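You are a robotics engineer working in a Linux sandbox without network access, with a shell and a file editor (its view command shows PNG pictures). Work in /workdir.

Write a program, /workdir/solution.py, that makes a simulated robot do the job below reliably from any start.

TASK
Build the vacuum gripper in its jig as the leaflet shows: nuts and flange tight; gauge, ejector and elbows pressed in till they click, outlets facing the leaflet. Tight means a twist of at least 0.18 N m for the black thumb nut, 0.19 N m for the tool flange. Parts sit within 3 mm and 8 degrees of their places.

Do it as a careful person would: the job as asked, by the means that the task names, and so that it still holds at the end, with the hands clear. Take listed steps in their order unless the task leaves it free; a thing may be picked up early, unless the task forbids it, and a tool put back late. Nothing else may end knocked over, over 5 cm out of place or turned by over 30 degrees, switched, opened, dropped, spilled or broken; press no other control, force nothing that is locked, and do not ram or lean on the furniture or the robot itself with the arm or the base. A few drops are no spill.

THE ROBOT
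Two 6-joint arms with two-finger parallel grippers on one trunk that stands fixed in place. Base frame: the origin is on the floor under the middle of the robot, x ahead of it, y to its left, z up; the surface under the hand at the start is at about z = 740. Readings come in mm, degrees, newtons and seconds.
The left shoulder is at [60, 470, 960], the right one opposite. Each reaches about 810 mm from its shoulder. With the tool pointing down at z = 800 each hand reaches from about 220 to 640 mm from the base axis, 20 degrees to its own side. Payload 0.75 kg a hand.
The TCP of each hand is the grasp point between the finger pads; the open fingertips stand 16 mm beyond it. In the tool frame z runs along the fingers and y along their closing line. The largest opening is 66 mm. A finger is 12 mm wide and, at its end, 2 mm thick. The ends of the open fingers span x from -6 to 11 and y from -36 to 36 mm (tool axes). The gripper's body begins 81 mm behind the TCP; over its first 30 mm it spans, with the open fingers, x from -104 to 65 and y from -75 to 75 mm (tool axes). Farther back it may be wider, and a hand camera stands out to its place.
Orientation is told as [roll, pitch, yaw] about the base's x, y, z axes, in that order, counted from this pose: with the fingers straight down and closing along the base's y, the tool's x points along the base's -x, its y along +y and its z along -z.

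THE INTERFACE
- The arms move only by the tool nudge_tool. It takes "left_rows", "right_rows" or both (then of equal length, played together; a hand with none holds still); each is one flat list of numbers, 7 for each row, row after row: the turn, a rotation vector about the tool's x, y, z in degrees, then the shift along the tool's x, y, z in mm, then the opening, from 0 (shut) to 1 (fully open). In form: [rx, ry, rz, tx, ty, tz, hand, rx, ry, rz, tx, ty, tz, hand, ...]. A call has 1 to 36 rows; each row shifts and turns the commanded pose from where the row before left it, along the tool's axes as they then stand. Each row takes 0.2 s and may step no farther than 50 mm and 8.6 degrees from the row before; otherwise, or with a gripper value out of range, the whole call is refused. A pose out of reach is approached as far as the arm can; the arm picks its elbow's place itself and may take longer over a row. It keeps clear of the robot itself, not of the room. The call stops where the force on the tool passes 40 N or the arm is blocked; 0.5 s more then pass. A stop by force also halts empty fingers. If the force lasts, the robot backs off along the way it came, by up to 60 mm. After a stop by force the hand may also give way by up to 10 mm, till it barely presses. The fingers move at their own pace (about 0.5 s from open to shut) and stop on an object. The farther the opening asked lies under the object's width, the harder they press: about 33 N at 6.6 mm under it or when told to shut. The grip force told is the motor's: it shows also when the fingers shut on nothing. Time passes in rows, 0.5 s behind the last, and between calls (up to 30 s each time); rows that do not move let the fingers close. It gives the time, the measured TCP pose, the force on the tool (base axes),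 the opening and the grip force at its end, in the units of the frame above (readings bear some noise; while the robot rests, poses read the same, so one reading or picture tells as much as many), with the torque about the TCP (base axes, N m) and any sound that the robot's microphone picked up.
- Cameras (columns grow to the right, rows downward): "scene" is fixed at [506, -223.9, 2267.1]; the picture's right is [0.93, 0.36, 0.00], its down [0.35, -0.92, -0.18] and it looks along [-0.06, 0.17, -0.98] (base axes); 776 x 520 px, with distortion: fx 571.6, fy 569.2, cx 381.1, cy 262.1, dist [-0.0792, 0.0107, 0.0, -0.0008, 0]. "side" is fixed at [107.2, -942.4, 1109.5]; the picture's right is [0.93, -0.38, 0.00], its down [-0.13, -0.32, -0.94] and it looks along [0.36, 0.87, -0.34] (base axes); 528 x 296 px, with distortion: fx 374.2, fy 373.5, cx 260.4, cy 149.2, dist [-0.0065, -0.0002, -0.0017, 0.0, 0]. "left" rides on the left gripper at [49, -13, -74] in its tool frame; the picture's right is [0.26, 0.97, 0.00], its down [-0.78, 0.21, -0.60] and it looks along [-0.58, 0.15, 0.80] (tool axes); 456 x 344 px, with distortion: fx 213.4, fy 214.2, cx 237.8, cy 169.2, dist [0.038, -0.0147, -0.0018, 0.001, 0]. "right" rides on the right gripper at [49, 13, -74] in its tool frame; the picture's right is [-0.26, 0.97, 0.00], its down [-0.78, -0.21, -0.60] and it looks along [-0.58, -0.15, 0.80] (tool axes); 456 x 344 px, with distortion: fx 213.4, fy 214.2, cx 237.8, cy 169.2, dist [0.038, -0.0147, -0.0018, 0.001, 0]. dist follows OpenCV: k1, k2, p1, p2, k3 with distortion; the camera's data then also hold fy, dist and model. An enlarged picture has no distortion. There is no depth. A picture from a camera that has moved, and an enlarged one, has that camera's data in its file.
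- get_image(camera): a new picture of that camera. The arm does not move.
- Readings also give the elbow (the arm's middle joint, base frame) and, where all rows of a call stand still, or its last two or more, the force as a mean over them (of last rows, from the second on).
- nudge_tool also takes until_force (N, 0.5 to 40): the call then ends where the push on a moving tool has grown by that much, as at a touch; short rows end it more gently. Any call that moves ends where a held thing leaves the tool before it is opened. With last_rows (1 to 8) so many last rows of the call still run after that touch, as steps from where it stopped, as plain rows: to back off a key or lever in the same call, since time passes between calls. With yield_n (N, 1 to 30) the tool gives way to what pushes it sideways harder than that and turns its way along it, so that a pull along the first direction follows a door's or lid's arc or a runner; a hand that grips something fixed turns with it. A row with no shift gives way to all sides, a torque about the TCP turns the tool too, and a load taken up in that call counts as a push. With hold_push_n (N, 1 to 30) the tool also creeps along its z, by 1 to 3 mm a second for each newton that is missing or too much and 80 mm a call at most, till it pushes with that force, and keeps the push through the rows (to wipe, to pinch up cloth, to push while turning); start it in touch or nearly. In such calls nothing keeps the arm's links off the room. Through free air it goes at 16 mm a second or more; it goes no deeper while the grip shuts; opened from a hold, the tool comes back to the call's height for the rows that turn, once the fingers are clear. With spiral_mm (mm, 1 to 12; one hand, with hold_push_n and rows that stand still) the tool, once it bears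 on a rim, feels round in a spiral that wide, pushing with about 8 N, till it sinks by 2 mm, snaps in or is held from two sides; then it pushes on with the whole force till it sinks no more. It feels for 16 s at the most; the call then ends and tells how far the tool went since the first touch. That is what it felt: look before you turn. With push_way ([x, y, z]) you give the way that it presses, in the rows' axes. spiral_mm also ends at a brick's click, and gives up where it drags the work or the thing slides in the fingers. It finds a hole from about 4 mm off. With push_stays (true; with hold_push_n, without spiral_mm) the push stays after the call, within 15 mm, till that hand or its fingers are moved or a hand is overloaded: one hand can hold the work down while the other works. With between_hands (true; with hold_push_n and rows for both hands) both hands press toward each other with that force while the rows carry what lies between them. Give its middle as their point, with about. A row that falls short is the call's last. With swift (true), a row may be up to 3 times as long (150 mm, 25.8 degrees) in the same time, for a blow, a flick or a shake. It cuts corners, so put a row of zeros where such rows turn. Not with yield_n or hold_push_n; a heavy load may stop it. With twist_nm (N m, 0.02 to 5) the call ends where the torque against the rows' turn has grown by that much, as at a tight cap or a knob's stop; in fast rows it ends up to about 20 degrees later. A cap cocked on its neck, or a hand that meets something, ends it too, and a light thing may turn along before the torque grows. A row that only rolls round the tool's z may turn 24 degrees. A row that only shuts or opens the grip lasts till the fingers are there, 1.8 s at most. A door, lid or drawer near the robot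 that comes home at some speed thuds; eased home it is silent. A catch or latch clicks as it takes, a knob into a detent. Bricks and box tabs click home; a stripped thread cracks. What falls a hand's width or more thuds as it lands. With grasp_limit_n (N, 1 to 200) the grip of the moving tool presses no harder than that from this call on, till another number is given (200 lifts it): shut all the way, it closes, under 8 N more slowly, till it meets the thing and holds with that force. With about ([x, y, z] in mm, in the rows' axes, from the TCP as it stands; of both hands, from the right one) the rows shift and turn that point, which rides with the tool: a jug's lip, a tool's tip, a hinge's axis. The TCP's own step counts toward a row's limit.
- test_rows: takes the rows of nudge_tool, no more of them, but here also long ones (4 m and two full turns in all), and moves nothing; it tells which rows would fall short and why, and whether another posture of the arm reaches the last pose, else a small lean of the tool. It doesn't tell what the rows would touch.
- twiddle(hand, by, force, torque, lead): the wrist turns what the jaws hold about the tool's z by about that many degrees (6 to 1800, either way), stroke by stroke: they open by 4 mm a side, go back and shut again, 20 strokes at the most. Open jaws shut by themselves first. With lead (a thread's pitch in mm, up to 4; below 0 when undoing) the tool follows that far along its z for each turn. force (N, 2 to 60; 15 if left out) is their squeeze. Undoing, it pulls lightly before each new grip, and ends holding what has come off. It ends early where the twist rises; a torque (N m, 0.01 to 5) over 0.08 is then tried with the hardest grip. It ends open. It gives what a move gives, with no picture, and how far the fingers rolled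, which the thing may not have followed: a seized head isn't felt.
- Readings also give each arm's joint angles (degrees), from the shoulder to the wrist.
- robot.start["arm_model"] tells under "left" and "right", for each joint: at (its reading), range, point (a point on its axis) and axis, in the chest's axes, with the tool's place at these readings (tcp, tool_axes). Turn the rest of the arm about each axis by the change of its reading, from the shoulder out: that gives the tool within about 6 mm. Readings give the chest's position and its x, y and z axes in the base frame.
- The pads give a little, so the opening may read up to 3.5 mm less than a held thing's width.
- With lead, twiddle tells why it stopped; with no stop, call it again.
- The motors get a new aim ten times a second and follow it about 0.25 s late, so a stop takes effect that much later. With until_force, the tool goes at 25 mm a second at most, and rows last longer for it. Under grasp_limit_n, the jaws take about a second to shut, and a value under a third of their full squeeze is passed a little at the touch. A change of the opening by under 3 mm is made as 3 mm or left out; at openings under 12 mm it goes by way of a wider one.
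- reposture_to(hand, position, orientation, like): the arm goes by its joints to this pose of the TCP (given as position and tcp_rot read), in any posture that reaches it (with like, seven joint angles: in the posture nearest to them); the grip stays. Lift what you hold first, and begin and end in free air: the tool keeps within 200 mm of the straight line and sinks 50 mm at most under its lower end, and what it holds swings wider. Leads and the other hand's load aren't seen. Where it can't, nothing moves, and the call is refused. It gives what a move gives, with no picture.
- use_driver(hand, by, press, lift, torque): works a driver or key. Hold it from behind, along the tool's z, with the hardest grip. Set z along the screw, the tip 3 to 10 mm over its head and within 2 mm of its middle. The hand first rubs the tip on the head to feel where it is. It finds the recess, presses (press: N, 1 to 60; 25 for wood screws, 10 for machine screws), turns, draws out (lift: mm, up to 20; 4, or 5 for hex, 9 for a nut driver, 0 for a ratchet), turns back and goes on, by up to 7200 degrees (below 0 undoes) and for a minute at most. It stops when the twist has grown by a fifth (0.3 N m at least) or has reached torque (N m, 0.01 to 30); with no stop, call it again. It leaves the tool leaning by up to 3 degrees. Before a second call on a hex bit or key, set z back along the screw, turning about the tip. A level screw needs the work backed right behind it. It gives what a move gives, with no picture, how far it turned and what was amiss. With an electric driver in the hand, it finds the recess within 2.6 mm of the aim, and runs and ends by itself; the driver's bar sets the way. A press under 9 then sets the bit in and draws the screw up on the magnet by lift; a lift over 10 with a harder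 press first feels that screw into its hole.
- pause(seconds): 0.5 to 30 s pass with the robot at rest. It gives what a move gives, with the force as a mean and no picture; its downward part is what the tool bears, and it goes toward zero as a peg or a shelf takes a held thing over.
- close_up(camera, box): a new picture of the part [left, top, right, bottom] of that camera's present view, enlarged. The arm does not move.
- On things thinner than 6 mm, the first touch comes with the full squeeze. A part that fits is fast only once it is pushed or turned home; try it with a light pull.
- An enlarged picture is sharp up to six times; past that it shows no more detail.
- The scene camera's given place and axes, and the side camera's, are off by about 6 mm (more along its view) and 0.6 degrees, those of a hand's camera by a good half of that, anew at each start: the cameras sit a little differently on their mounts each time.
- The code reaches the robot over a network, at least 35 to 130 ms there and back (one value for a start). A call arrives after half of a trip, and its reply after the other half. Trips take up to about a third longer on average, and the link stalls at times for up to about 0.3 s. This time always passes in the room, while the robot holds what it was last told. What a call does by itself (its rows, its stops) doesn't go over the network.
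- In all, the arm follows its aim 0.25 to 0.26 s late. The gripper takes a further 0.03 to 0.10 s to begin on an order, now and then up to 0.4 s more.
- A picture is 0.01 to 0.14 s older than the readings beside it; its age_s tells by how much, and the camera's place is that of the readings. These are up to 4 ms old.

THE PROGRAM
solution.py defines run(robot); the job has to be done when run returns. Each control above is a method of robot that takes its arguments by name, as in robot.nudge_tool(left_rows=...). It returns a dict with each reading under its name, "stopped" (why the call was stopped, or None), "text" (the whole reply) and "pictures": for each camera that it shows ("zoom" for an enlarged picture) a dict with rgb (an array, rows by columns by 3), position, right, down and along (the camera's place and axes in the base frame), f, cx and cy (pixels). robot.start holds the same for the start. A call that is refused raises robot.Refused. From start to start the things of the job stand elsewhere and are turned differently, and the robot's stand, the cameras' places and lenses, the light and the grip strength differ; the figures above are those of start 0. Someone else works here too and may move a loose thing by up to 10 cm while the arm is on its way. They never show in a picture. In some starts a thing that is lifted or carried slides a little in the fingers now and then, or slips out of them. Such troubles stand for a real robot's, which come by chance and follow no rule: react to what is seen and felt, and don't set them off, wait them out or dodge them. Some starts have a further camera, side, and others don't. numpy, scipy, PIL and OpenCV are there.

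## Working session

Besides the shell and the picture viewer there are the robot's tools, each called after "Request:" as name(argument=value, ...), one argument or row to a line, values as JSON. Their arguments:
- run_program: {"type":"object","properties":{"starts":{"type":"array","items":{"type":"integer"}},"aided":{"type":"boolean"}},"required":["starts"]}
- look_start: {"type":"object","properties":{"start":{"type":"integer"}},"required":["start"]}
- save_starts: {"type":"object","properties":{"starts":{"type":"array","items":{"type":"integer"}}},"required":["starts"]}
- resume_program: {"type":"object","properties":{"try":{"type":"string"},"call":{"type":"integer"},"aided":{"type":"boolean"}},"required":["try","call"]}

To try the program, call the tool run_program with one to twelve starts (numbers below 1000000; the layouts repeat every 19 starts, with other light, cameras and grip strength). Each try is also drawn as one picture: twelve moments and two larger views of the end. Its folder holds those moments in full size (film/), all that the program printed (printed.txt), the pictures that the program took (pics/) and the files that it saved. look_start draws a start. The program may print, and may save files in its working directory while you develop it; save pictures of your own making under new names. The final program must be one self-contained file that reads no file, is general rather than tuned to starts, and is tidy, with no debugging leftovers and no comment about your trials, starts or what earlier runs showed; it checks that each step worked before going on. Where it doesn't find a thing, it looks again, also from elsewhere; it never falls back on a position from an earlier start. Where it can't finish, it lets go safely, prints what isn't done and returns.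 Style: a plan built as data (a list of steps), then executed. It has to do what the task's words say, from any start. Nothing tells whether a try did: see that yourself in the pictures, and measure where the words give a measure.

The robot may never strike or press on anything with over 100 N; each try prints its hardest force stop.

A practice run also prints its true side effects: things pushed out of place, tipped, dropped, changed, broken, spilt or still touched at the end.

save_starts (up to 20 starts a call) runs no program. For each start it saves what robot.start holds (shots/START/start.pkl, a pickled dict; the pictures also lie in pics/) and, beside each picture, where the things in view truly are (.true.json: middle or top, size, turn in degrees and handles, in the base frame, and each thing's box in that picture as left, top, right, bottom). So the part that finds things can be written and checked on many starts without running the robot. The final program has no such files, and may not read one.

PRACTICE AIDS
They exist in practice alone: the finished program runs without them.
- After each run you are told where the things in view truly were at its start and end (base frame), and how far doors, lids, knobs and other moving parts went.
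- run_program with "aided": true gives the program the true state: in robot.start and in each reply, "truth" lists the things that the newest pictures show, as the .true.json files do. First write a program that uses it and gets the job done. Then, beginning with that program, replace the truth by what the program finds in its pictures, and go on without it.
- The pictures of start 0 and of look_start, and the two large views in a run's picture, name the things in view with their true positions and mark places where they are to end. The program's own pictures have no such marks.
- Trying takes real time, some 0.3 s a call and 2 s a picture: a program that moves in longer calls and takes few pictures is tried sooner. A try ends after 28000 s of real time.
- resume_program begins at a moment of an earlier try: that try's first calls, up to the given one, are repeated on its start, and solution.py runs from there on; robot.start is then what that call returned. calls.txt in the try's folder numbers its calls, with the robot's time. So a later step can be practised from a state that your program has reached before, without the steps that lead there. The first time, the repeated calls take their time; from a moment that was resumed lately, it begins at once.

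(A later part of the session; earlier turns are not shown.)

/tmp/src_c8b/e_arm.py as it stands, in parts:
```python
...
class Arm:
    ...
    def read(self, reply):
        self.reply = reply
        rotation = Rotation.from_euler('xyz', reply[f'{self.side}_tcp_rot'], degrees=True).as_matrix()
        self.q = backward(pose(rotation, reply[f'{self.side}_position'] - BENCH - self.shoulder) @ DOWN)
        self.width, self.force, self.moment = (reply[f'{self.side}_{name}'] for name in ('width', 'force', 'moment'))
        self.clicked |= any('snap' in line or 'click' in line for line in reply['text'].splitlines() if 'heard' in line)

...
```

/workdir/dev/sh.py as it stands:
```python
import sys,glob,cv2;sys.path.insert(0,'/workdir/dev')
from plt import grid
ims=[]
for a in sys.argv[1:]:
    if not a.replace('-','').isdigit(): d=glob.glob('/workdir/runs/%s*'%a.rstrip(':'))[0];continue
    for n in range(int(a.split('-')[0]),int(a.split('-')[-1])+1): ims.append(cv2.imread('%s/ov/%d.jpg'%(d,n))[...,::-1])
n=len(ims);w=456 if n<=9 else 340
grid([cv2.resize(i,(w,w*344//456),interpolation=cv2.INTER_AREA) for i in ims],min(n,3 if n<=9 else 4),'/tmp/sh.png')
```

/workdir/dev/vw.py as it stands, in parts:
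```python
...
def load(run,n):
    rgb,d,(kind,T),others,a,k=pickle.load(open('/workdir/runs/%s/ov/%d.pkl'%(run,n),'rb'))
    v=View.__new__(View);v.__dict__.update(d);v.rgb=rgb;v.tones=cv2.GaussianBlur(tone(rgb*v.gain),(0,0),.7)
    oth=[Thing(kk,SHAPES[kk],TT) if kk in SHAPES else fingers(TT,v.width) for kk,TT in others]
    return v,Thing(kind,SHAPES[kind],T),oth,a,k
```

Request:
run_program(
  starts=[133,135,136,138,139,140,141,142,144,146,148,149],
)

```text
start 133: the program ran to its end; ended at 2593 s after 1681 calls; force stops 0; side effects: none; picture: runs/037_start133/film.png
truly, at the start (base frame, mm): suction plunger middle [691.0, 283.0, 788.0], turned -151.0 degrees; blue spring middle [530.0, 293.0, 756.0], turned -170.0 degrees; suction plunger middle [437.0, 322.0, 788.0], turned 93.0 degrees; blue spring middle [430.0, 544.0, 756.0], turned 105.0 degrees; suction plunger middle [317.0, 191.0, 788.0], turned 164.0 degrees; blue spring middle [313.0, 358.0, 756.0], turned 104.0 degrees; suction plunger middle [258.0, 477.0, 788.0], turned -143.0 degrees; blue spring middle [539.0, 497.0, 756.0], turned -169.0 degrees; vacuum bar middle [542.0, 51.0, 750.0], turned -87.0 degrees; black thumb nut middle [603.0, -385.0, 747.0], turned -18.0 degrees; black thumb nut middle [546.0, -384.0, 747.0], turned -170.0 degrees; black thumb nut middle [238.0, -98.0, 747.0], turned -14.0 degrees; black thumb nut middle [329.0, -146.0, 747.0], turned 163.0 degrees; tool flange middle [323.0, 95.0, 766.0], turned 61.0 degrees; vacuum gauge middle [261.0, -397.0, 763.0], turned 18.0 degrees; vacuum ejector middle [485.0, -184.0, 750.0], turned -41.0 degrees
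truly, at the end (base frame, mm): suction plunger middle [421.0, 186.0, 796.0], turned -92.0 degrees; blue spring middle [421.0, 185.0, 792.0], turned -69.0 degrees; suction plunger middle [420.0, 5.0, 796.0], turned -2.0 degrees; suction plunger middle [420.0, 95.0, 796.0], turned -2.0 degrees; blue spring middle [419.0, -86.0, 792.0], turned -11.0 degrees; suction plunger middle [419.0, -86.0, 796.0], turned -2.0 degrees; blue spring middle [420.0, 95.0, 792.0], turned 101.0 degrees; vacuum bar middle [421.0, 50.0, 818.0], turned -90.0 degrees; black thumb nut middle [419.0, -86.0, 835.0], turned -29.0 degrees; black thumb nut middle [420.0, 5.0, 835.0], turned 142.0 degrees; black thumb nut middle [420.0, 95.0, 835.0], turned 145.0 degrees; black thumb nut middle [421.0, 186.0, 835.0], turned -126.0 degrees; tool flange middle [421.0, 50.0, 842.0], turned 93.0 degrees; vacuum gauge middle [421.0, 141.0, 839.0], turned -104.0 degrees; vacuum ejector middle [431.0, -40.0, 836.0], turned -90.0 degrees; hose elbow middle [430.0, 228.0, 835.0], turned -91.0 degrees
place the spring at +135 mm: the spring is not held as planned
The vacuum gripper is built.

start 135: the program ran to its end; ended at 2630 s after 1665 calls; force stops 0; side effects: none; picture: runs/037_start135/film.png
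truly, at the start (base frame, mm): suction plunger middle [560.0, 532.0, 788.0], turned -99.0 degrees; blue spring middle [491.0, 307.0, 756.0], turned 20.0 degrees; suction plunger middle [302.0, 551.0, 788.0], turned -38.0 degrees; blue spring middle [286.0, 425.0, 756.0], turned -148.0 degrees; suction plunger middle [327.0, 70.0, 788.0], turned -127.0 degrees; blue spring middle [584.0, 376.0, 756.0], turned -155.0 degrees; suction plunger middle [345.0, 373.0, 788.0], turned -105.0 degrees; blue spring middle [254.0, 299.0, 756.0], turned -156.0 degrees; vacuum bar middle [566.0, 63.0, 750.0], turned -81.0 degrees; black thumb nut middle [311.0, -43.0, 747.0], turned -96.0 degrees; black thumb nut middle [241.0, -65.0, 747.0], turned -154.0 degrees; black thumb nut middle [266.0, -245.0, 747.0], turned 120.0 degrees; black thumb nut middle [330.0, -303.0, 747.0], turned 150.0 degrees; tool flange middle [313.0, -128.0, 766.0], turned -48.0 degrees; vacuum gauge middle [615.0, -246.0, 763.0], turned 92.0 degrees; vacuum ejector middle [575.0, -405.0, 750.0], turned 77.0 degrees
truly, at the end (base frame, mm): suction plunger middle [420.0, 95.0, 796.0], turned 88.0 degrees; blue spring middle [420.0, 95.0, 792.0], turned -143.0 degrees; suction plunger middle [419.0, -86.0, 796.0], turned 88.0 degrees; blue spring middle [419.0, -86.0, 792.0], turned -47.0 degrees; suction plunger middle [420.0, 5.0, 796.0], turned -2.0 degrees; blue spring middle [421.0, 5.0, 792.0], turned -67.0 degrees; suction plunger middle [421.0, 186.0, 796.0], turned -2.0 degrees; blue spring middle [422.0, 185.0, 792.0], turned -75.0 degrees; vacuum bar middle [420.0, 50.0, 818.0], turned -91.0 degrees; black thumb nut middle [420.0, 95.0, 835.0], turned -40.0 degrees; black thumb nut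 middle [420.0, 5.0, 835.0], turned -73.0 degrees; black thumb nut middle [421.0, 186.0, 835.0], turned 21.0 degrees; black thumb nut middle [419.0, -86.0, 835.0], turned -121.0 degrees; tool flange middle [420.0, 50.0, 842.0], turned 66.0 degrees; vacuum gauge middle [421.0, 141.0, 839.0], turned 33.0 degrees; vacuum ejector middle [430.0, -40.0, 836.0], turned -90.0 degrees
place the nut at -135 mm: the nut is not held as planned
The vacuum gripper is built.

start 136: the program ran to its end; ended at 2691 s after 1720 calls; force stops 0; side effects: none; picture: runs/037_start136/film.png
truly, at the start (base frame, mm): suction plunger middle [562.0, 332.0, 788.0], turned 174.0 degrees; blue spring middle [383.0, 433.0, 756.0], turned 44.0 degrees; suction plunger middle [285.0, 565.0, 788.0], turned 13.0 degrees; blue spring middle [417.0, 577.0, 756.0], turned -33.0 degrees; suction plunger middle [528.0, 496.0, 788.0], turned 158.0 degrees; blue spring middle [335.0, 292.0, 756.0], turned 54.0 degrees; suction plunger middle [296.0, 458.0, 788.0], turned 65.0 degrees; blue spring middle [320.0, 381.0, 756.0], turned 45.0 degrees; vacuum bar middle [574.0, 96.0, 750.0], turned -82.0 degrees; black thumb nut middle [534.0, -424.0, 747.0], turned -126.0 degrees; black thumb nut middle [313.0, 185.0, 747.0], turned 84.0 degrees; black thumb nut middle [245.0, -321.0, 747.0], turned 151.0 degrees; black thumb nut middle [425.0, -439.0, 747.0], turned 61.0 degrees; tool flange middle [279.0, -162.0, 766.0], turned 110.0 degrees; vacuum gauge middle [288.0, -234.0, 763.0], turned 91.0 degrees; vacuum ejector middle [283.0, -40.0, 750.0], turned 107.0 degrees
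truly, at the end (base frame, mm): suction plunger middle [420.0, 145.0, 796.0], turned 178.0 degrees; blue spring middle [420.0, 145.0, 792.0], turned 80.0 degrees; suction plunger middle [420.0, 236.0, 796.0], turned -92.0 degrees; blue spring middle [419.0, -35.0, 792.0], turned 156.0 degrees; suction plunger middle [420.0, 55.0, 796.0], turned -91.0 degrees; blue spring middle [420.0, 54.0, 792.0], turned 173.0 degrees; suction plunger middle [420.0, -36.0, 796.0], turned 179.0 degrees; blue spring middle [420.0, 235.0, 792.0], turned 126.0 degrees; vacuum bar middle [420.0, 100.0, 818.0], turned -90.0 degrees; black thumb nut middle [420.0, 145.0, 835.0], turned 146.0 degrees; black thumb nut middle [420.0, 55.0, 835.0], turned 36.0 degrees; black thumb nut middle [420.0, 236.0, 835.0], turned 162.0 degrees; black thumb nut middle [420.0, -36.0, 835.0], turned 14.0 degrees; tool flange middle [420.0, 100.0, 842.0], turned -106.0 degrees; vacuum gauge middle [420.0, 191.0, 839.0], turned 120.0 degrees; vacuum ejector middle [431.0, 10.0, 836.0], turned -90.0 degrees
The vacuum gripper is built.

start 138: the program ran to its end; ended at 2486 s after 1596 calls; force stops 0; side effects: none; picture: runs/037_start138/film.png
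truly, at the start (base frame, mm): suction plunger middle [283.0, 239.0, 788.0], turned -52.0 degrees; blue spring middle [289.0, 323.0, 756.0], turned 27.0 degrees; suction plunger middle [383.0, 595.0, 788.0], turned 169.0 degrees; blue spring middle [359.0, 417.0, 756.0], turned 148.0 degrees; suction plunger middle [260.0, 464.0, 788.0], turned -9.0 degrees; blue spring middle [363.0, 473.0, 756.0], turned -12.0 degrees; suction plunger middle [548.0, 344.0, 788.0], turned -101.0 degrees; blue spring middle [243.0, 625.0, 756.0], turned -121.0 degrees; vacuum bar middle [440.0, 157.0, 750.0], turned 93.0 degrees; black thumb nut middle [209.0, -87.0, 747.0], turned -36.0 degrees; black thumb nut middle [539.0, -218.0, 747.0], turned -17.0 degrees; black thumb nut middle [272.0, -176.0, 747.0], turned 167.0 degrees; black thumb nut middle [203.0, -254.0, 747.0], turned -51.0 degrees; tool flange middle [225.0, 137.0, 766.0], turned 38.0 degrees; vacuum gauge middle [315.0, -77.0, 763.0], turned -79.0 degrees; vacuum ejector middle [232.0, 18.0, 750.0], turned 23.0 degrees
truly, at the end (base frame, mm): suction plunger middle [370.0, 14.0, 796.0], turned 179.0 degrees; blue spring middle [370.0, 14.0, 792.0], turned 163.0 degrees; suction plunger middle [370.0, 195.0, 796.0], turned 89.0 degrees; blue spring middle [370.0, 195.0, 792.0], turned 83.0 degrees; suction plunger middle [371.0, 286.0, 796.0], turned 89.0 degrees; blue spring middle [370.0, 105.0, 792.0], turned -98.0 degrees; suction plunger middle [370.0, 105.0, 796.0], turned -91.0 degrees; blue spring middle [370.0, 286.0, 792.0], turned -52.0 degrees; vacuum bar middle [371.0, 150.0, 818.0], turned -90.0 degrees; black thumb nut middle [370.0, 195.0, 835.0], turned 34.0 degrees; black thumb nut middle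 [370.0, 105.0, 835.0], turned -111.0 degrees; black thumb nut middle [370.0, 14.0, 835.0], turned -59.0 degrees; black thumb nut middle [371.0, 286.0, 835.0], turned 139.0 degrees; tool flange middle [371.0, 150.0, 842.0], turned 143.0 degrees; vacuum gauge middle [371.0, 240.0, 839.0], turned -137.0 degrees; vacuum ejector middle [381.0, 59.0, 836.0], turned -90.0 degrees
The vacuum gripper is built.

start 139: the program ran to its end; ended at 3356 s after 2090 calls; force stops 1, the hardest at 40 N; side effects: none; picture: runs/037_start139/film.png
truly, at the start (base frame, mm): suction plunger middle [516.0, 259.0, 788.0], turned -84.0 degrees; blue spring middle [699.0, 416.0, 756.0], turned -132.0 degrees; suction plunger middle [367.0, 87.0, 788.0], turned 24.0 degrees; blue spring middle [580.0, 370.0, 756.0], turned 107.0 degrees; suction plunger middle [395.0, -5.0, 788.0], turned -37.0 degrees; blue spring middle [406.0, 266.0, 756.0], turned 84.0 degrees; suction plunger middle [479.0, 402.0, 788.0], turned 49.0 degrees; blue spring middle [496.0, 332.0, 756.0], turned 102.0 degrees; vacuum bar middle [586.0, 55.0, 750.0], turned -90.0 degrees; black thumb nut middle [288.0, -310.0, 747.0], turned 111.0 degrees; black thumb nut middle [693.0, -379.0, 747.0], turned -130.0 degrees; black thumb nut middle [379.0, -387.0, 747.0], turned -90.0 degrees; black thumb nut middle [389.0, -484.0, 747.0], turned 42.0 degrees; tool flange middle [480.0, -503.0, 766.0], turned 159.0 degrees; vacuum gauge middle [719.0, -457.0, 763.0], turned 3.0 degrees; vacuum ejector middle [336.0, -215.0, 750.0], turned 132.0 degrees
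truly, at the end (base frame, mm): suction plunger middle [469.0, 136.0, 796.0], turned -1.0 degrees; blue spring middle [470.0, 136.0, 792.0], turned 65.0 degrees; suction plunger middle [470.0, 45.0, 796.0], turned 89.0 degrees; blue spring middle [471.0, -45.0, 792.0], turned 130.0 degrees; suction plunger middle [471.0, -45.0, 796.0], turned -1.0 degrees; blue spring middle [470.0, -136.0, 792.0], turned 37.0 degrees; suction plunger middle [471.0, -136.0, 796.0], turned 89.0 degrees; blue spring middle [470.0, 45.0, 792.0], turned 109.0 degrees; vacuum bar middle [470.0, 0.0, 818.0], turned -90.0 degrees; black thumb nut middle [470.0, 45.0, 835.0], turned 48.0 degrees; black thumb nut middle [469.0, 136.0, 835.0], turned -75.0 degrees; black thumb nut middle [471.0, -136.0, 835.0], turned 30.0 degrees; black thumb nut middle [471.0, -45.0, 835.0], turned 170.0 degrees; tool flange middle [470.0, 0.0, 842.0], turned 93.0 degrees; vacuum gauge middle [470.0, 90.0, 839.0], turned 34.0 degrees; vacuum ejector middle [481.0, -90.0, 836.0], turned -89.0 degrees
place the bar at +0 mm: the hand met something
place the flange at +0 mm: the flange is not held as planned
place the flange at +0 mm: the flange has moved in the fingers
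place the flange at +0 mm: the flange is not where it was
place the flange at +0 mm: no flange was found
The vacuum gripper is built.

start 140: the program ran to its end; ended at 2868 s after 1794 calls; force stops 0; side effects: none; picture: runs/037_start140/film.png
truly, at the start (base frame, mm): suction plunger middle [550.0, 300.0, 788.0], turned 47.0 degrees; blue spring middle [536.0, 568.0, 756.0], turned -165.0 degrees; suction plunger middle [461.0, 492.0, 788.0], turned 77.0 degrees; blue spring middle [265.0, 203.0, 756.0], turned -1.0 degrees; suction plunger middle [311.0, 404.0, 788.0], turned -102.0 degrees; blue spring middle [399.0, 320.0, 756.0], turned 12.0 degrees; suction plunger middle [460.0, 412.0, 788.0], turned 79.0 degrees; blue spring middle [641.0, 405.0, 756.0], turned 176.0 degrees; vacuum bar middle [578.0, 46.0, 750.0], turned -92.0 degrees; black thumb nut middle [326.0, 91.0, 747.0], turned -21.0 degrees; black thumb nut middle [246.0, -53.0, 747.0], turned 55.0 degrees; black thumb nut middle [316.0, -421.0, 747.0], turned 53.0 degrees; black thumb nut middle [658.0, -232.0, 747.0], turned 92.0 degrees; tool flange middle [411.0, -436.0, 766.0], turned -84.0 degrees; vacuum gauge middle [252.0, -321.0, 763.0], turned 42.0 degrees; vacuum ejector middle [634.0, -344.0, 750.0], turned -139.0 degrees
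truly, at the end (base frame, mm): suction plunger middle [420.0, 95.0, 796.0], turned 89.0 degrees; blue spring middle [420.0, 4.0, 792.0], turned -88.0 degrees; suction plunger middle [420.0, 5.0, 796.0], turned -91.0 degrees; blue spring middle [420.0, -86.0, 792.0], turned -146.0 degrees; suction plunger middle [420.0, -86.0, 796.0], turned 89.0 degrees; blue spring middle [421.0, 96.0, 792.0], turned 87.0 degrees; suction plunger middle [420.0, 186.0, 796.0], turned -1.0 degrees; blue spring middle [421.0, 186.0, 792.0], turned -165.0 degrees; vacuum bar middle [420.0, 50.0, 818.0], turned -90.0 degrees; black thumb nut middle [420.0, 5.0, 835.0], turned -131.0 degrees; black thumb nut middle [420.0, 95.0, 835.0], turned -53.0 degrees; black thumb nut middle [420.0, -86.0, 835.0], turned -7.0 degrees; black thumb nut middle [420.0, 186.0, 835.0], turned -27.0 degrees; tool flange middle [420.0, 50.0, 842.0], turned -18.0 degrees; vacuum gauge middle [420.0, 140.0, 839.0], turned -51.0 degrees; vacuum ejector middle [431.0, -41.0, 836.0], turned -90.0 degrees
The vacuum gripper is built.

start 141: the program ran to its end; ended at 2631 s after 1721 calls; force stops 0; side effects: none; picture: runs/037_start141/film.png
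truly, at the start (base frame, mm): suction plunger middle [282.0, 585.0, 788.0], turned -165.0 degrees; blue spring middle [586.0, 152.0, 756.0], turned -127.0 degrees; suction plunger middle [627.0, 436.0, 788.0], turned 130.0 degrees; blue spring middle [330.0, 398.0, 756.0], turned -145.0 degrees; suction plunger middle [523.0, 120.0, 788.0], turned 64.0 degrees; blue spring middle [517.0, 452.0, 756.0], turned 130.0 degrees; suction plunger middle [442.0, 386.0, 788.0], turned 148.0 degrees; blue spring middle [599.0, 208.0, 756.0], turned 3.0 degrees; vacuum bar middle [264.0, 77.0, 750.0], turned 89.0 degrees; black thumb nut middle [321.0, -82.0, 747.0], turned -113.0 degrees; black thumb nut middle [577.0, -47.0, 747.0], turned 115.0 degrees; black thumb nut middle [598.0, -184.0, 747.0], turned 156.0 degrees; black thumb nut middle [270.0, -417.0, 747.0], turned -176.0 degrees; tool flange middle [512.0, 207.0, 766.0], turned 83.0 degrees; vacuum gauge middle [335.0, -308.0, 760.0], turned 90.0 degrees; vacuum ejector middle [479.0, -43.0, 753.0], turned 168.0 degrees
truly, at the end (base frame, mm): suction plunger middle [420.0, 145.0, 796.0], turned 89.0 degrees; blue spring middle [420.0, 236.0, 792.0], turned 20.0 degrees; suction plunger middle [421.0, 236.0, 796.0], turned -92.0 degrees; blue spring middle [420.0, 55.0, 792.0], turned 66.0 degrees; suction plunger middle [419.0, -36.0, 796.0], turned 89.0 degrees; blue spring middle [421.0, 145.0, 792.0], turned 114.0 degrees; suction plunger middle [420.0, 55.0, 796.0], turned -1.0 degrees; blue spring middle [419.0, -36.0, 792.0], turned -24.0 degrees; vacuum bar middle [420.0, 100.0, 818.0], turned -90.0 degrees; black thumb nut middle [420.0, 55.0, 835.0], turned -85.0 degrees; black thumb nut middle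 [420.0, 145.0, 835.0], turned 54.0 degrees; black thumb nut middle [419.0, -36.0, 835.0], turned 153.0 degrees; black thumb nut middle [421.0, 236.0, 835.0], turned 1.0 degrees; tool flange middle [420.0, 100.0, 842.0], turned 50.0 degrees; vacuum gauge middle [420.0, 190.0, 839.0], turned 155.0 degrees; vacuum ejector middle [431.0, 9.0, 836.0], turned -89.0 degrees
make room: the elbow is not held as planned
The vacuum gripper is built.

start 142: the program ran to its end; ended at 3139 s after 2098 calls; force stops 0; side effects: none; picture: runs/037_start142/film.png
truly, at the start (base frame, mm): suction plunger middle [367.0, 126.0, 788.0], turned -69.0 degrees; blue spring middle [587.0, 322.0, 756.0], turned -46.0 degrees; suction plunger middle [421.0, 446.0, 788.0], turned 121.0 degrees; blue spring middle [652.0, 119.0, 756.0], turned 81.0 degrees; suction plunger middle [403.0, 293.0, 788.0], turned -71.0 degrees; blue spring middle [564.0, 258.0, 756.0], turned -109.0 degrees; suction plunger middle [575.0, 385.0, 788.0], turned 117.0 degrees; blue spring middle [523.0, 554.0, 756.0], turned -21.0 degrees; vacuum bar middle [567.0, 25.0, 750.0], turned -95.0 degrees; black thumb nut middle [342.0, -207.0, 747.0], turned 89.0 degrees; black thumb nut middle [353.0, 14.0, 747.0], turned 144.0 degrees; black thumb nut middle [378.0, -260.0, 747.0], turned -10.0 degrees; black thumb nut middle [720.0, -289.0, 747.0], turned -34.0 degrees; tool flange middle [668.0, -111.0, 766.0], turned -138.0 degrees; vacuum gauge middle [379.0, -66.0, 763.0], turned 155.0 degrees; vacuum ejector middle [305.0, -406.0, 750.0], turned -153.0 degrees
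truly, at the end (base frame, mm): suction plunger middle [470.0, -86.0, 796.0], turned -91.0 degrees; blue spring middle [469.0, 5.0, 792.0], turned 10.0 degrees; suction plunger middle [470.0, 5.0, 796.0], turned -1.0 degrees; blue spring middle [470.0, 186.0, 792.0], turned 37.0 degrees; suction plunger middle [470.0, 96.0, 796.0], turned 89.0 degrees; blue spring middle [469.0, -85.0, 792.0], turned -70.0 degrees; suction plunger middle [470.0, 186.0, 796.0], turned -1.0 degrees; blue spring middle [470.0, 95.0, 792.0], turned 21.0 degrees; vacuum bar middle [470.0, 50.0, 818.0], turned -90.0 degrees; black thumb nut middle [470.0, 96.0, 835.0], turned -160.0 degrees; black thumb nut middle [470.0, 5.0, 835.0], turned 50.0 degrees; black thumb nut middle [470.0, -86.0, 835.0], turned -11.0 degrees; black thumb nut middle [470.0, 186.0, 835.0], turned 173.0 degrees; tool flange middle [470.0, 50.0, 842.0], turned -169.0 degrees; vacuum gauge middle [470.0, 141.0, 839.0], turned -175.0 degrees; vacuum ejector middle [482.0, -41.0, 836.0], turned -90.0 degrees
place the spring at +45 mm: the spring is not held as planned
The vacuum gripper is built.

start 144: the program ran to its end; ended at 3074 s after 1902 calls; force stops 0; side effects: none; picture: runs/037_start144/film.png
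truly, at the start (base frame, mm): suction plunger middle [658.0, 160.0, 788.0], turned 61.0 degrees; blue spring middle [590.0, 96.0, 756.0], turned 68.0 degrees; suction plunger middle [465.0, 256.0, 788.0], turned 56.0 degrees; blue spring middle [385.0, 5.0, 756.0], turned -139.0 degrees; suction plunger middle [649.0, 291.0, 788.0], turned -86.0 degrees; blue spring middle [673.0, 455.0, 756.0], turned -5.0 degrees; suction plunger middle [510.0, 427.0, 788.0], turned 1.0 degrees; blue spring middle [382.0, 79.0, 756.0], turned -17.0 degrees; vacuum bar middle [646.0, -140.0, 750.0], turned 93.0 degrees; black thumb nut middle [294.0, 6.0, 747.0], turned -78.0 degrees; black thumb nut middle [339.0, -520.0, 747.0], turned 9.0 degrees; black thumb nut middle [367.0, -214.0, 747.0], turned -92.0 degrees; black thumb nut middle [311.0, -135.0, 747.0], turned 61.0 degrees; tool flange middle [547.0, -102.0, 766.0], turned 61.0 degrees; vacuum gauge middle [320.0, -291.0, 760.0], turned -94.0 degrees; vacuum ejector middle [565.0, -521.0, 750.0], turned -4.0 degrees
truly, at the end (base frame, mm): suction plunger middle [470.0, 136.0, 796.0], turned 88.0 degrees; blue spring middle [470.0, 135.0, 792.0], turned 156.0 degrees; suction plunger middle [471.0, 45.0, 796.0], turned 88.0 degrees; blue spring middle [471.0, -45.0, 792.0], turned -68.0 degrees; suction plunger middle [470.0, -136.0, 796.0], turned -92.0 degrees; blue spring middle [470.0, -136.0, 792.0], turned -17.0 degrees; suction plunger middle [471.0, -45.0, 796.0], turned 89.0 degrees; blue spring middle [472.0, 46.0, 792.0], turned -19.0 degrees; vacuum bar middle [471.0, 0.0, 818.0], turned -90.0 degrees; black thumb nut middle [471.0, 45.0, 835.0], turned -114.0 degrees; black thumb nut middle [470.0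, -136.0, 835.0], turned 79.0 degrees; black thumb nut middle [470.0, 136.0, 835.0], turned -9.0 degrees; black thumb nut middle [471.0, -45.0, 835.0], turned -98.0 degrees; tool flange middle [471.0, 0.0, 842.0], turned -30.0 degrees; vacuum gauge middle [471.0, 90.0, 839.0], turned 169.0 degrees; vacuum ejector middle [481.0, -91.0, 836.0], turned -91.0 degrees
The vacuum gripper is built.

start 146: the program ran to its end; ended at 3325 s after 2325 calls; force stops 0; side effects: none; picture: runs/037_start146/film.png
truly, at the start (base frame, mm): suction plunger middle [399.0, 33.0, 788.0], turned 58.0 degrees; blue spring middle [338.0, 51.0, 756.0], turned 0.0 degrees; suction plunger middle [417.0, 193.0, 788.0], turned 180.0 degrees; blue spring middle [488.0, 352.0, 756.0], turned -52.0 degrees; suction plunger middle [621.0, 373.0, 788.0], turned 89.0 degrees; blue spring middle [684.0, 349.0, 756.0], turned -40.0 degrees; suction plunger middle [378.0, 452.0, 788.0], turned -97.0 degrees; blue spring middle [510.0, 428.0, 756.0], turned 150.0 degrees; vacuum bar middle [629.0, 95.0, 750.0], turned -92.0 degrees; black thumb nut middle [394.0, -71.0, 747.0], turned -33.0 degrees; black thumb nut middle [484.0, -539.0, 747.0], turned -13.0 degrees; black thumb nut middle [348.0, -184.0, 747.0], turned -110.0 degrees; black thumb nut middle [398.0, -302.0, 747.0], turned -30.0 degrees; tool flange middle [690.0, -401.0, 766.0], turned -137.0 degrees; vacuum gauge middle [420.0, -192.0, 763.0], turned -29.0 degrees; vacuum ejector middle [685.0, -337.0, 750.0], turned 126.0 degrees
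truly, at the end (base frame, mm): suction plunger middle [520.0, -45.0, 796.0], turned 89.0 degrees; blue spring middle [521.0, -45.0, 792.0], turned -23.0 degrees; suction plunger middle [520.0, 45.0, 796.0], turned -92.0 degrees; blue spring middle [520.0, 45.0, 792.0], turned -24.0 degrees; suction plunger middle [521.0, 136.0, 796.0], turned -2.0 degrees; blue spring middle [521.0, 135.0, 792.0], turned -70.0 degrees; suction plunger middle [520.0, -136.0, 796.0], turned 88.0 degrees; blue spring middle [520.0, -136.0, 792.0], turned -61.0 degrees; vacuum bar middle [520.0, 0.0, 818.0], turned -90.0 degrees; black thumb nut middle [520.0, 45.0, 835.0], turned -36.0 degrees; black thumb nut middle [520.0, -45.0, 835.0], turned -74.0 degrees; black thumb nut middle [521.0, 136.0, 835.0], turned 142.0 degrees; black thumb nut middle [520.0, -136.0, 835.0], turned -18.0 degrees; tool flange middle [520.0, 0.0, 842.0], turned -44.0 degrees; vacuum gauge middle [521.0, 90.0, 839.0], turned 14.0 degrees; vacuum ejector middle [531.0, -91.0, 836.0], turned -90.0 degrees
The vacuum gripper is built.

start 148: the program ran to its end; ended at 3054 s after 1935 calls; force stops 0; side effects: none; picture: runs/037_start148/film.png
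truly, at the start (base frame, mm): suction plunger middle [325.0, 408.0, 788.0], turned -158.0 degrees; blue spring middle [639.0, 340.0, 756.0], turned 172.0 degrees; suction plunger middle [450.0, 628.0, 788.0], turned 84.0 degrees; blue spring middle [566.0, 283.0, 756.0], turned -89.0 degrees; suction plunger middle [315.0, 94.0, 788.0], turned 54.0 degrees; blue spring middle [551.0, 501.0, 756.0], turned -117.0 degrees; suction plunger middle [583.0, 411.0, 788.0], turned 61.0 degrees; blue spring middle [567.0, 333.0, 756.0], turned 33.0 degrees; vacuum bar middle [628.0, 96.0, 750.0], turned -86.0 degrees; black thumb nut middle [650.0, -171.0, 747.0], turned 39.0 degrees; black thumb nut middle [321.0, -402.0, 747.0], turned -144.0 degrees; black thumb nut middle [365.0, -32.0, 747.0], turned 136.0 degrees; black thumb nut middle [360.0, -272.0, 747.0], turned 159.0 degrees; tool flange middle [659.0, -283.0, 766.0], turned 15.0 degrees; vacuum gauge middle [351.0, -99.0, 763.0], turned -138.0 degrees; vacuum ejector middle [308.0, -182.0, 750.0], turned -95.0 degrees
truly, at the end (base frame, mm): suction plunger middle [471.0, 236.0, 796.0], turned 89.0 degrees; blue spring middle [469.0, -36.0, 792.0], turned 172.0 degrees; suction plunger middle [470.0, 145.0, 796.0], turned -2.0 degrees; blue spring middle [471.0, 236.0, 792.0], turned -43.0 degrees; suction plunger middle [471.0, 55.0, 796.0], turned -1.0 degrees; blue spring middle [471.0, 54.0, 792.0], turned -24.0 degrees; suction plunger middle [470.0, -36.0, 796.0], turned -1.0 degrees; blue spring middle [471.0, 145.0, 792.0], turned -156.0 degrees; vacuum bar middle [470.0, 100.0, 818.0], turned -90.0 degrees; black thumb nut middle [471.0, 236.0, 835.0], turned -54.0 degrees; black thumb nut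 middle [470.0, -36.0, 835.0], turned 124.0 degrees; black thumb nut middle [471.0, 55.0, 835.0], turned 133.0 degrees; black thumb nut middle [470.0, 145.0, 835.0], turned 7.0 degrees; tool flange middle [470.0, 100.0, 842.0], turned 53.0 degrees; vacuum gauge middle [471.0, 190.0, 839.0], turned -32.0 degrees; vacuum ejector middle [480.0, 9.0, 836.0], turned -90.0 degrees
place the bar at +0 mm: the bar has moved in the fingers
The vacuum gripper is built.

start 149: the program ran to its end; ended at 2656 s after 1741 calls; force stops 0; side effects: none; picture: runs/037_start149/film.png
truly, at the start (base frame, mm): suction plunger middle [324.0, 386.0, 788.0], turned -108.0 degrees; blue spring middle [436.0, 321.0, 756.0], turned -126.0 degrees; suction plunger middle [477.0, 481.0, 788.0], turned -168.0 degrees; blue spring middle [260.0, 60.0, 756.0], turned 116.0 degrees; suction plunger middle [265.0, 219.0, 788.0], turned 98.0 degrees; blue spring middle [345.0, 202.0, 756.0], turned -75.0 degrees; suction plunger middle [612.0, 458.0, 788.0], turned -35.0 degrees; blue spring middle [511.0, 216.0, 756.0], turned -5.0 degrees; vacuum bar middle [571.0, 209.0, 750.0], turned 86.0 degrees; black thumb nut middle [532.0, -115.0, 747.0], turned -47.0 degrees; black thumb nut middle [310.0, 119.0, 747.0], turned 123.0 degrees; black thumb nut middle [282.0, -253.0, 747.0], turned 86.0 degrees; black thumb nut middle [314.0, -125.0, 747.0], turned 145.0 degrees; tool flange middle [509.0, -471.0, 766.0], turned 155.0 degrees; vacuum gauge middle [311.0, -387.0, 763.0], turned 155.0 degrees; vacuum ejector middle [243.0, -93.0, 750.0], turned 164.0 degrees
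truly, at the end (base frame, mm): suction plunger middle [421.0, 186.0, 796.0], turned -91.0 degrees; blue spring middle [421.0, 5.0, 792.0], turned -69.0 degrees; suction plunger middle [420.0, 5.0, 796.0], turned 178.0 degrees; blue spring middle [421.0, 95.0, 792.0], turned 68.0 degrees; suction plunger middle [420.0, 95.0, 796.0], turned 89.0 degrees; blue spring middle [421.0, 186.0, 792.0], turned 77.0 degrees; suction plunger middle [419.0, -86.0, 796.0], turned -1.0 degrees; blue spring middle [420.0, -86.0, 792.0], turned 37.0 degrees; vacuum bar middle [421.0, 50.0, 818.0], turned -90.0 degrees; black thumb nut middle [421.0, 186.0, 835.0], turned -112.0 degrees; black thumb nut middle [420.0, 5.0, 835.0], turned 47.0 degrees; black thumb nut middle [419.0, -86.0, 835.0], turned 53.0 degrees; black thumb nut middle [420.0, 95.0, 835.0], turned 155.0 degrees; tool flange middle [421.0, 50.0, 842.0], turned -85.0 degrees; vacuum gauge middle [421.0, 140.0, 839.0], turned 80.0 degrees; vacuum ejector middle [431.0, -41.0, 836.0], turned -91.0 degrees
The vacuum gripper is built.
```

```bash
cd /workdir; ls runs/037_start133 runs/037_start133/film; f(){ awk "/STEP $2 /,/STEP $3 /" runs/037_start$1/out.txt | cut -c1-${4:-170}; }; echo == 139; f 139 10 11 | head -14;  f 139 19 20 | head -44; echo == 148; f 148 10 11 | head -24
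```

```text
runs/037_start133:
calls.txt
ck0.pkl
ck1.pkl
ck10.pkl
ck11.pkl
ck12.pkl
ck13.pkl
ck14.pkl
ck15.pkl
ck16.pkl
ck17.pkl
ck18.pkl
ck19.pkl
ck2.pkl
ck20.pkl
ck21.pkl
ck22.pkl
ck23.pkl
ck24.pkl
ck25.pkl
ck26.pkl
ck27.pkl
ck28.pkl
ck29.pkl
ck3.pkl
ck4.pkl
ck5.pkl
ck6.pkl
ck7.pkl
ck8.pkl
ck9.pkl
film
film.png
out.txt
ov
pics
printed.txt
scan19.pkl
scan463.pkl
solution.py
start.pkl
trace.pkl

runs/037_start133/film:
00_0s.png
01_68s.png
02_147s.png
03_232s.png
04_368s.png
05_563s.png
06_862s.png
07_1082s.png
08_1338s.png
09_1653s.png
10_2149s.png
11_2593s.png
== 139
STEP 10 place the bar at +0 mm  call 510 t 628 real 511 cpu 31
  hop c510 bar left g43 lean 25/25 from [606.  66.  -0.] to [491.  10.  68.] yaw 0
    #51 measure bar 0.88 n218 [ 1.4 -0.9 -0.   0.   0.1 -0. ]
    lower c520 n6 reach_for left -1.7 [ 0.3  1.5  1.7  0.   0.3 -0.3] F[ 6.7 -3.3  3.3] M[ 0.02  0.14 -0.04] w55.8
    #52 inspect bar 0.72 n201 [ 0.   0.3 -1.  -0.3 -4.  -0.1]
    #53 inspect bar 0.72 n201 [ 0.1  0.3 -1.1 -0.4 -4.4 -0.1]
    #54 inspect bar 0.73 n201 [ 0.  -0.  -0.  -0.  -0.2  0. ]
    held [ 1.  -1.2 -2.1 -0.4 -4.2 -0.3] w41.0
    [527 nudge_tool] stopped in row 4 (left hand): the force on the tool passed its limit at 40 N (the readings are from after the stop); the commanded pose is now the me
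!!! place the bar at +0 mm: the hand met something ['bring', 'travel', 'move'] call 527
    lower c549 n18 set_down left 6.1 [-1.9  1.  -6.1  0.   0.6  0.3] F[-1.7  3.1  6.6] M[-0.28  0.01 -0.1 ] w41.0
  survey c566 jig(491,10) hol(516,-333) bar(487,314) lea(782,50) gau(740,-442) eje(360,-203/89) fla(504,-488) elb(318,-152/90) elb(372,-85/89) nut(312,-298) nut(414,-470)
  hop c566 bar left g4 lean 22/22 from [487. 314.  -0.] to [491.  10.  68.] yaw 0
    #55 measure bar 0.97 n236 [ 0.4 -0.   1.3 -0.1  0.1 -0.2]
STEP 19 place the flange at +0 mm  call 1248 t 2172 real 2302 cpu 55
  hop c1248 flange right g3 lean 22/22 from [ 504. -489.   -0.] to [491.  10.  81.] yaw 45
    #99 measure flange 0.74 n183 [-1.1 -5.1 -1.7  0.1 -0.2 -0. ]
    #100 measure flange 0.75 n183 [-0.1 -0.2 -0.2 -0.1 -0.1 -0. ]
    lower c1257 n4 reach_for left -0.2 [ 0.6  0.2  0.2 -0.1 -0.1  0. ] F[2.2 0.6 2.7] M[ 0.02  0.12 -0.01] w63.6
!!! place the flange at +0 mm: the flange is not held as planned ['place', 'transfer', 'inspect'] call 1259
  survey c1275 jig(491,10) hol(516,-333) lea(782,50) gau(740,-442) eje(359,-204/89) elb(372,-85/89) elb(318,-152/90)
  search flange [ 546.26 -472.26   18.1 ] 62.00031816938415
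  hop c1290 flange right g8 lean 21/45 from [ 525. -481.    6.] to [491.  10.  81.] yaw -164
    #101 measure flange 0.30 n117 [  5.    0.6  -0.7   5.6  -2.3 -12. ]
    #102 measure flange 0.46 n140 [-0.5  3.4 -4.3  9.1 -4.8 -6.6]
    lower c1305 n9 reach_for left -1.3 [ 1.4 -0.4  1.3 -0.3 -0.6  0. ] F[-3.2  0.9  2.8] M[0.07 0.07 0.01] w65.5
    #103 inspect flange 0.11 n130 [ 1.6  0.7  1.5 -0.6 -0.3  0.4]
    #104 inspect flange 0.16 n116 [-3.1 -3.1  4.3 -5.5 10.9  9.5]
    #105 inspect flange 0.31 n104 [ 0.9 -0.7  0.6 -0.2 -2.1  1. ]
!!! place the flange at +0 mm: the flange has moved in the fingers ['place', 'transfer', 'inspect'] call 1309
    lower c1334 n20 set_down left 5.5 [-0.3 -1.3 -5.5 -0.2 -0.1 -0.3] F[-6.  -9.1  6.4] M[ 0.14 -0.1  -0.01] w49.1
  survey c1351 jig(491,10) hol(516,-333) lea(782,50) gau(740,-442) eje(359,-203/89) elb(318,-152/90) elb(372,-85/89)
  search flange [358.4 182.   18.1] 62.00031151505173
  hop c1364 flange left g10 lean 6/56 from [372. 163.   6.] to [491.  10.  81.] yaw -179
    #106 measure flange 0.24 n161 [-3.4 -4.  -1.3 -0.5  2.1 -3.3]
    #107 measure flange 0.41 n92 [ 2.8 -4.8 -1.7 -5.6 -3.  -0.7]
!!! place the flange at +0 mm: the flange is not where it was ['transfer', 'reach_for', 'measure'] call 1368
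  survey c1381 jig(491,10) hol(516,-333) lea(782,50) gau(740,-442) eje(359,-204/89) elb(372,-85/89) elb(318,-152/90)
!!! place the flange at +0 mm: no flange was found ['perform', 'place', 'search'] call 1400
  survey c1413 jig(491,10) hol(516,-333) lea(782,50) gau(740,-442) eje(359,-204/89) elb(372,-85/89) elb(318,-152/90)
  search flange [353.86 178.86  18.1 ] 62.00011548416091
  hop c1426 flange left g10 lean 6/56 from [369. 161.   6.] to [491.  10.  81.] yaw -179
    #108 measure flange 0.46 n94 [ 2.7 -0.3 -0.5 -1.1  0.  -4.2]
    #109 measure flange 0.47 n91 [ 0.4 -0.2 -0.3 -0.1 -0.5  0.1]
    lower c1444 n9 reach_for left -1.8 [ 0.8 -0.7  1.8 -0.9 -0.5  0.5] F[-1.9  5.3  1.5] M[-0.09 -0.04 -0.03] w65.9
    #110 inspect flange 0.54 n79 [ 1.  -1.8 -2.4 -0.5  1.7 -1.5]
    #111 inspect flange 0.21 n97 [ 2.8 -2.9  0.1 -8.9 -4.6  0.7]
    #112 inspect flange 0.39 n159 [-0.4 -0.4 -0.4 -0.3  0.5 -1.5]
    held [ 1.8 -0.7 -2.7 -1.7 -0.4  0.7] w48.4
    #113 inspect flange 0.89 n162 [-3.3  0.4 -0.6 -0.   5.1 -0.4]
    held [ 7.4 -1.1 -3.1 -1.7 -5.5  0.4] w48.4
    #114 locate work 0.95 n37 [ 0.4 -0.8  1.  -0.2 -0.1 -0. ]
    lower c1474 n18 insert left 2.4 [-0.9  0.7 -2.4  0.2  0.4  0.3] F[ 0.9 -1.4  6.5] M[ 0.15 -0.09  0.03] w48.4
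    #115 locate work 0.91 n170 [ 0.4 -0.9  1.2 -0.2 -0.   0. ]
    #116 examine flange 0.83 n191 [ 0.5 -0.9 -0.2 -0.5  0.5 -0. ]
STEP 20 tighten the flange at +0 mm  call 1479 t 2515 real 2604 cpu 97
== 148
STEP 10 place the bar at +0 mm  call 484 t 561 real 496 cpu 30
  pull left 12 [614. 100.   0.] [600. 300.  -0.]
    #63 measure bar 1.00 n103 [1.3 0.4 0.3 0.  0.1 0. ]
    lower c494 n6 reach_for left -0.7 [ 1.8 -0.3  0.7 -0.3 -0.3  0. ] F[-9.6  1.7  3.2] M[0.05 0.12 0.08] w54.1
    lower c503 n5 set_down left 4.7 [-0.6 -0.3 -4.7 -0.2  0.4  0. ] F[ 6.9 -0.8  7.7] M[-0.22  0.45 -0.43] w39.8
  hop c506 bar left g2 lean 12/12 from [602. 300.   0.] to [457. 104.  68.] yaw 0
    #64 measure bar 1.00 n254 [-0.8  1.2  1.   0.   0.1  0. ]
    lower c517 n7 reach_for left -1.5 [ 0.3 -0.1  1.5 -0.5  0.1  0.2] F[3.  0.  1.5] M[ 0.11  0.08 -0.09] w53.8
    #65 inspect bar 0.07 n178 [-0.5 -0.5 -0.3  3.4 -0.9 -1.7]
    #66 inspect bar 0.30 n190 [  2.5  -2.  -15.7   5.9   7.5  -1.9]
    #67 inspect bar 0.29 n191 [ 0.1 -0.2  0.2  0.2 -0.1 -0.1]
!!! place the bar at +0 mm: the bar has moved in the fingers ['place', 'transfer', 'inspect'] call 520
    [521 nudge_tool] stopped in row 1 (left hand): the held thing left the tool; the commanded pose is now the measured one
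  survey c536 jig(457,103) hol(483,-240) bar(593,302) lea(793,47) gau(339,-95) eje(296,-178/89) fla(646,-277) elb(408,-397/90) nut(637,-166) nut(348,-268) nut(309,-398) n
  hop c536 bar left g9 lean 12/12 from [593. 303.   0.] to [457. 104.  68.] yaw 0
    #68 measure bar 0.90 n273 [ 1.3 -0.2  1.   0.  -0.  -0. ]
    lower c549 n7 reach_for left 0.1 [-0.5  0.3 -0.1 -0.2 -0.2  0. ] F[-4.6  0.6  2.2] M[-0.08  0.09  0.11] w54.3
    #69 inspect bar 0.61 n282 [-0.1 -0.1  0.1  0.  -0.4  0. ]
    #70 inspect bar 0.62 n282 [-0.1 -0.1  0.1  0.  -0.3  0. ]
    #71 inspect bar 0.62 n282 [-0.  0.  0.  0. -0.  0.]
    held [-0.1  0.3  0.  -0.2 -0.3  0.1] w39.8
    #72 inspect bar 0.84 n281 [ 0.   0.  -0.  -0.   0.1 -0.1]
    held [-0.1  0.3  0.  -0.2 -0.2  0. ] w39.8
    #73 locate work 0.00 n0 [0. 0. 0. 0. 0. 0.]
```

View /workdir/runs/037_start133/film.png

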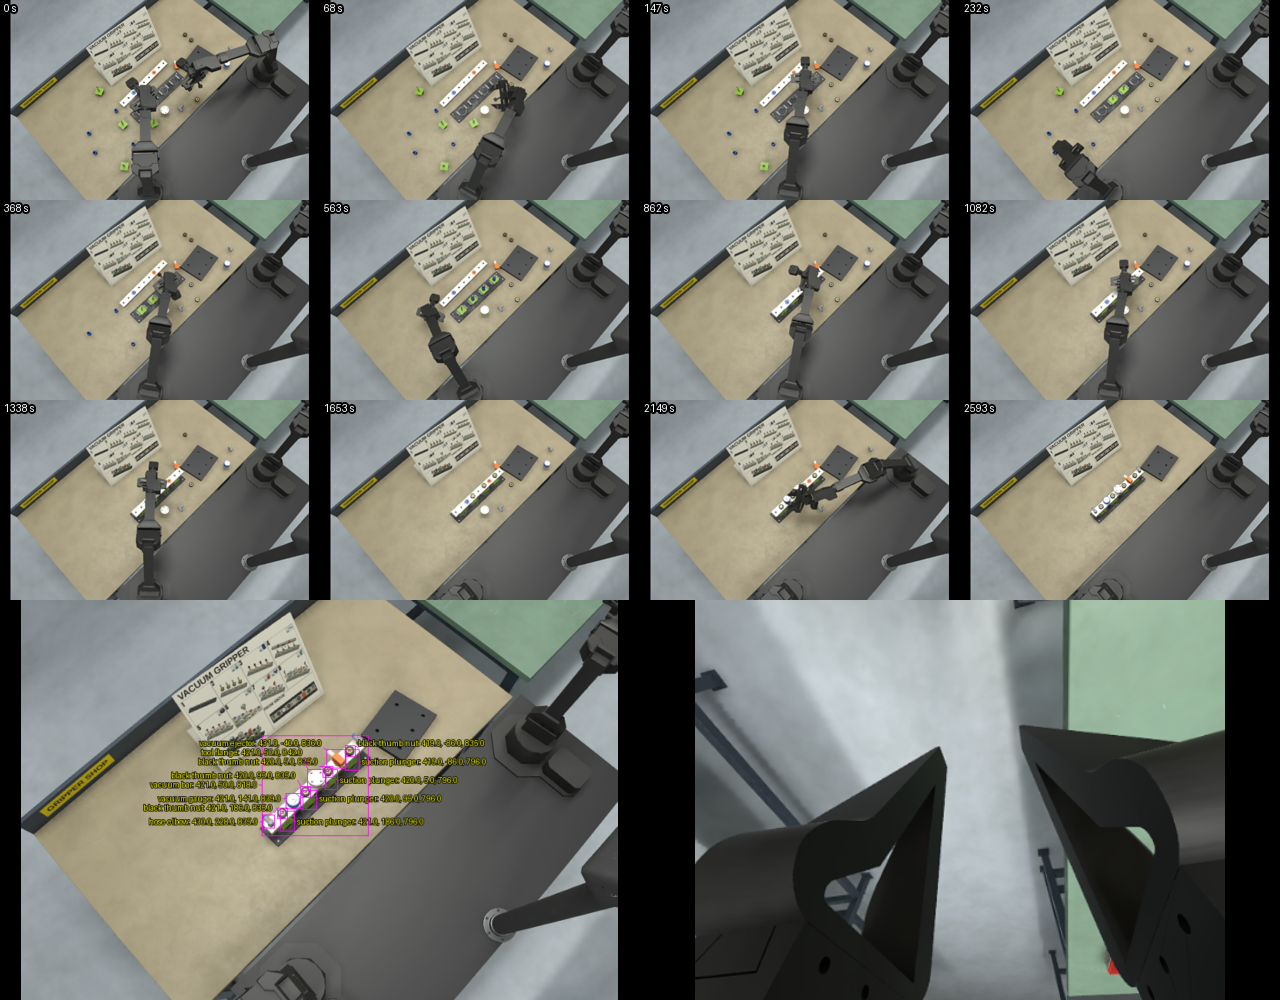

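```bash
cd /workdir; cat > /tmp/a.py <<'E'
import glob,pickle,re,numpy as np
np.set_printoptions(precision=0,suppress=True,linewidth=220)
for d in sorted(glob.glob('/workdir/runs/03[167]*')):
    tr=pickle.load(open(d+'/trace.pkl','rb'));txt=open(d+'/out.txt').read()
    stops=[int(x) for x in re.findall(r'\[(\d+) nudge_tool\] stopped in row \d+ \(\w+ hand\): the force',txt)]
    for m in re.finditer(r'hop c(\d+) bar',txt):
        c=int(m.group(1));L=[t for t in tr if t[0]>c];i=[k for k,t in enumerate(L) if t[7] is not None][0]
        if L[i][5][2]<45: print(d[-8:],L[i][1][0],'q',L[i][5][1:3],'F',L[i][8][:3],'next cmd',L[i+1][4][1:3],'q',L[i+1][5][1:3],L[i+1][8][:3],'STOP' if L[i+1][0] in stops else '')
E
python3 /tmp/a.py; python3 dev/sh.py 037_start139: 99 101-105 107 109 111-113 037_start148: 66
```

```text
start104 l q [67. 41.] F [ 1. -0. -9.] next cmd [-8. -1.] q [56. 41.] [ 3. -3. -2.] 
start111 l q [68. 39.] F [ 4. -2. -9.] next cmd [-12.  -3.] q [57. 34.] [ 14. -15.  -3.] 
_start95 l q [73. 31.] F [ 3. -1. -9.] next cmd [-28.  36.] q [42. 67.] [-0.  0. -0.] 
_start97 l q [71. 39.] F [ 12.  -7. -10.] next cmd [-27.  35.] q [41. 74.] [ 1. -0. -1.] 
start115 l q [70. 40.] F [ 16. -12. -11.] next cmd [-16.  13.] q [52. 53.] [ 1. -2. -0.] 
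start117 l q [73. 31.] F [  1.  -1. -10.] next cmd [-34.  45.] q [37. 76.] [ 0. -1. -1.] 
start118 l q [76. 28.] F [ 19. -11.  -9.] next cmd [-33.  47.] q [40. 74.] [ 1. -1. -1.] 
start120 l q [74. 31.] F [  1.  -1. -10.] next cmd [-18.  17.] q [74. 32.] [-15.  10.  -1.] STOP
start121 l q [75. 29.] F [ 14. -10. -10.] next cmd [-34.  42.] q [75. 26.] [ 3. -1. -2.] STOP
start121 l q [72. 32.] F [  6.  -2. -10.] next cmd [-26.  33.] q [43. 65.] [-0.  0.  0.] 
start124 r q [74. 31.] F [  1.  -0. -10.] next cmd [-28.  35.] q [73. 33.] [-6. -5. -3.] STOP
start128 l q [70. 42.] F [  5.  -3. -10.] next cmd [-26.  31.] q [41. 73.] [ 2. -1. -2.] 
start129 l q [68. 41.] F [  3.   0. -11.] next cmd [-17.  14.] q [49. 55.] [ 2. -2. -2.] 
start131 r q [68. 40.] F [ 14.   6. -10.] next cmd [-29.  37.] q [37. 77.] [ 1.  1. -0.] 
start132 l q [67. 44.] F [  6.  -2. -10.] next cmd [ -3. -11.] q [62. 32.] [-11.  12.  -5.] 
start133 l q [73. 32.] F [  4.  -3. -10.] next cmd [-28.  35.] q [42. 67.] [ 1. -1. -1.] 
start135 l q [71. 39.] F [  0.  -1. -10.] next cmd [-28.  35.] q [40. 74.] [ 2. -0.  0.] 
start136 l q [73. 32.] F [  2.  -0. -10.] next cmd [-33.  44.] q [37. 77.] [-0. -0. -0.] 
start139 l q [73. 31.] F [  1.  -1. -10.] next cmd [-18.  17.] q [72. 33.] [-15.  11.  -2.] STOP
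start140 l q [75. 29.] F [ 12.  -6. -10.] next cmd [-33.  43.] q [40. 72.] [ 1. -1. -0.] 
start142 l q [67. 41.] F [  4.  -2. -10.] next cmd [-8. -1.] q [58. 38.] [ 1. -2. -1.] 
start144 r q [74. 34.] F [  8.   1. -11.] next cmd [-49.  45.] q [23. 79.] [10.  5. -3.] 
start146 l q [75. 30.] F [ 17.  -1. -10.] next cmd [-13.   0.] q [63. 29.] [ 17. -13.  -5.] 
start148 l q [66. 41.] F [-0. -0. -4.] next cmd [1. 0.] q [66. 41.] [1. 0. 0.] 
start148 l q [65. 44.] F [  7.  -1. -10.] next cmd [-14.   9.] q [50. 53.] [ 0. -1. -1.] 
start149 l q [68. 37.] F [  2.  -1. -10.] next cmd [-10.  -7.] q [59. 29.] [ 4. -4. -6.] 
```

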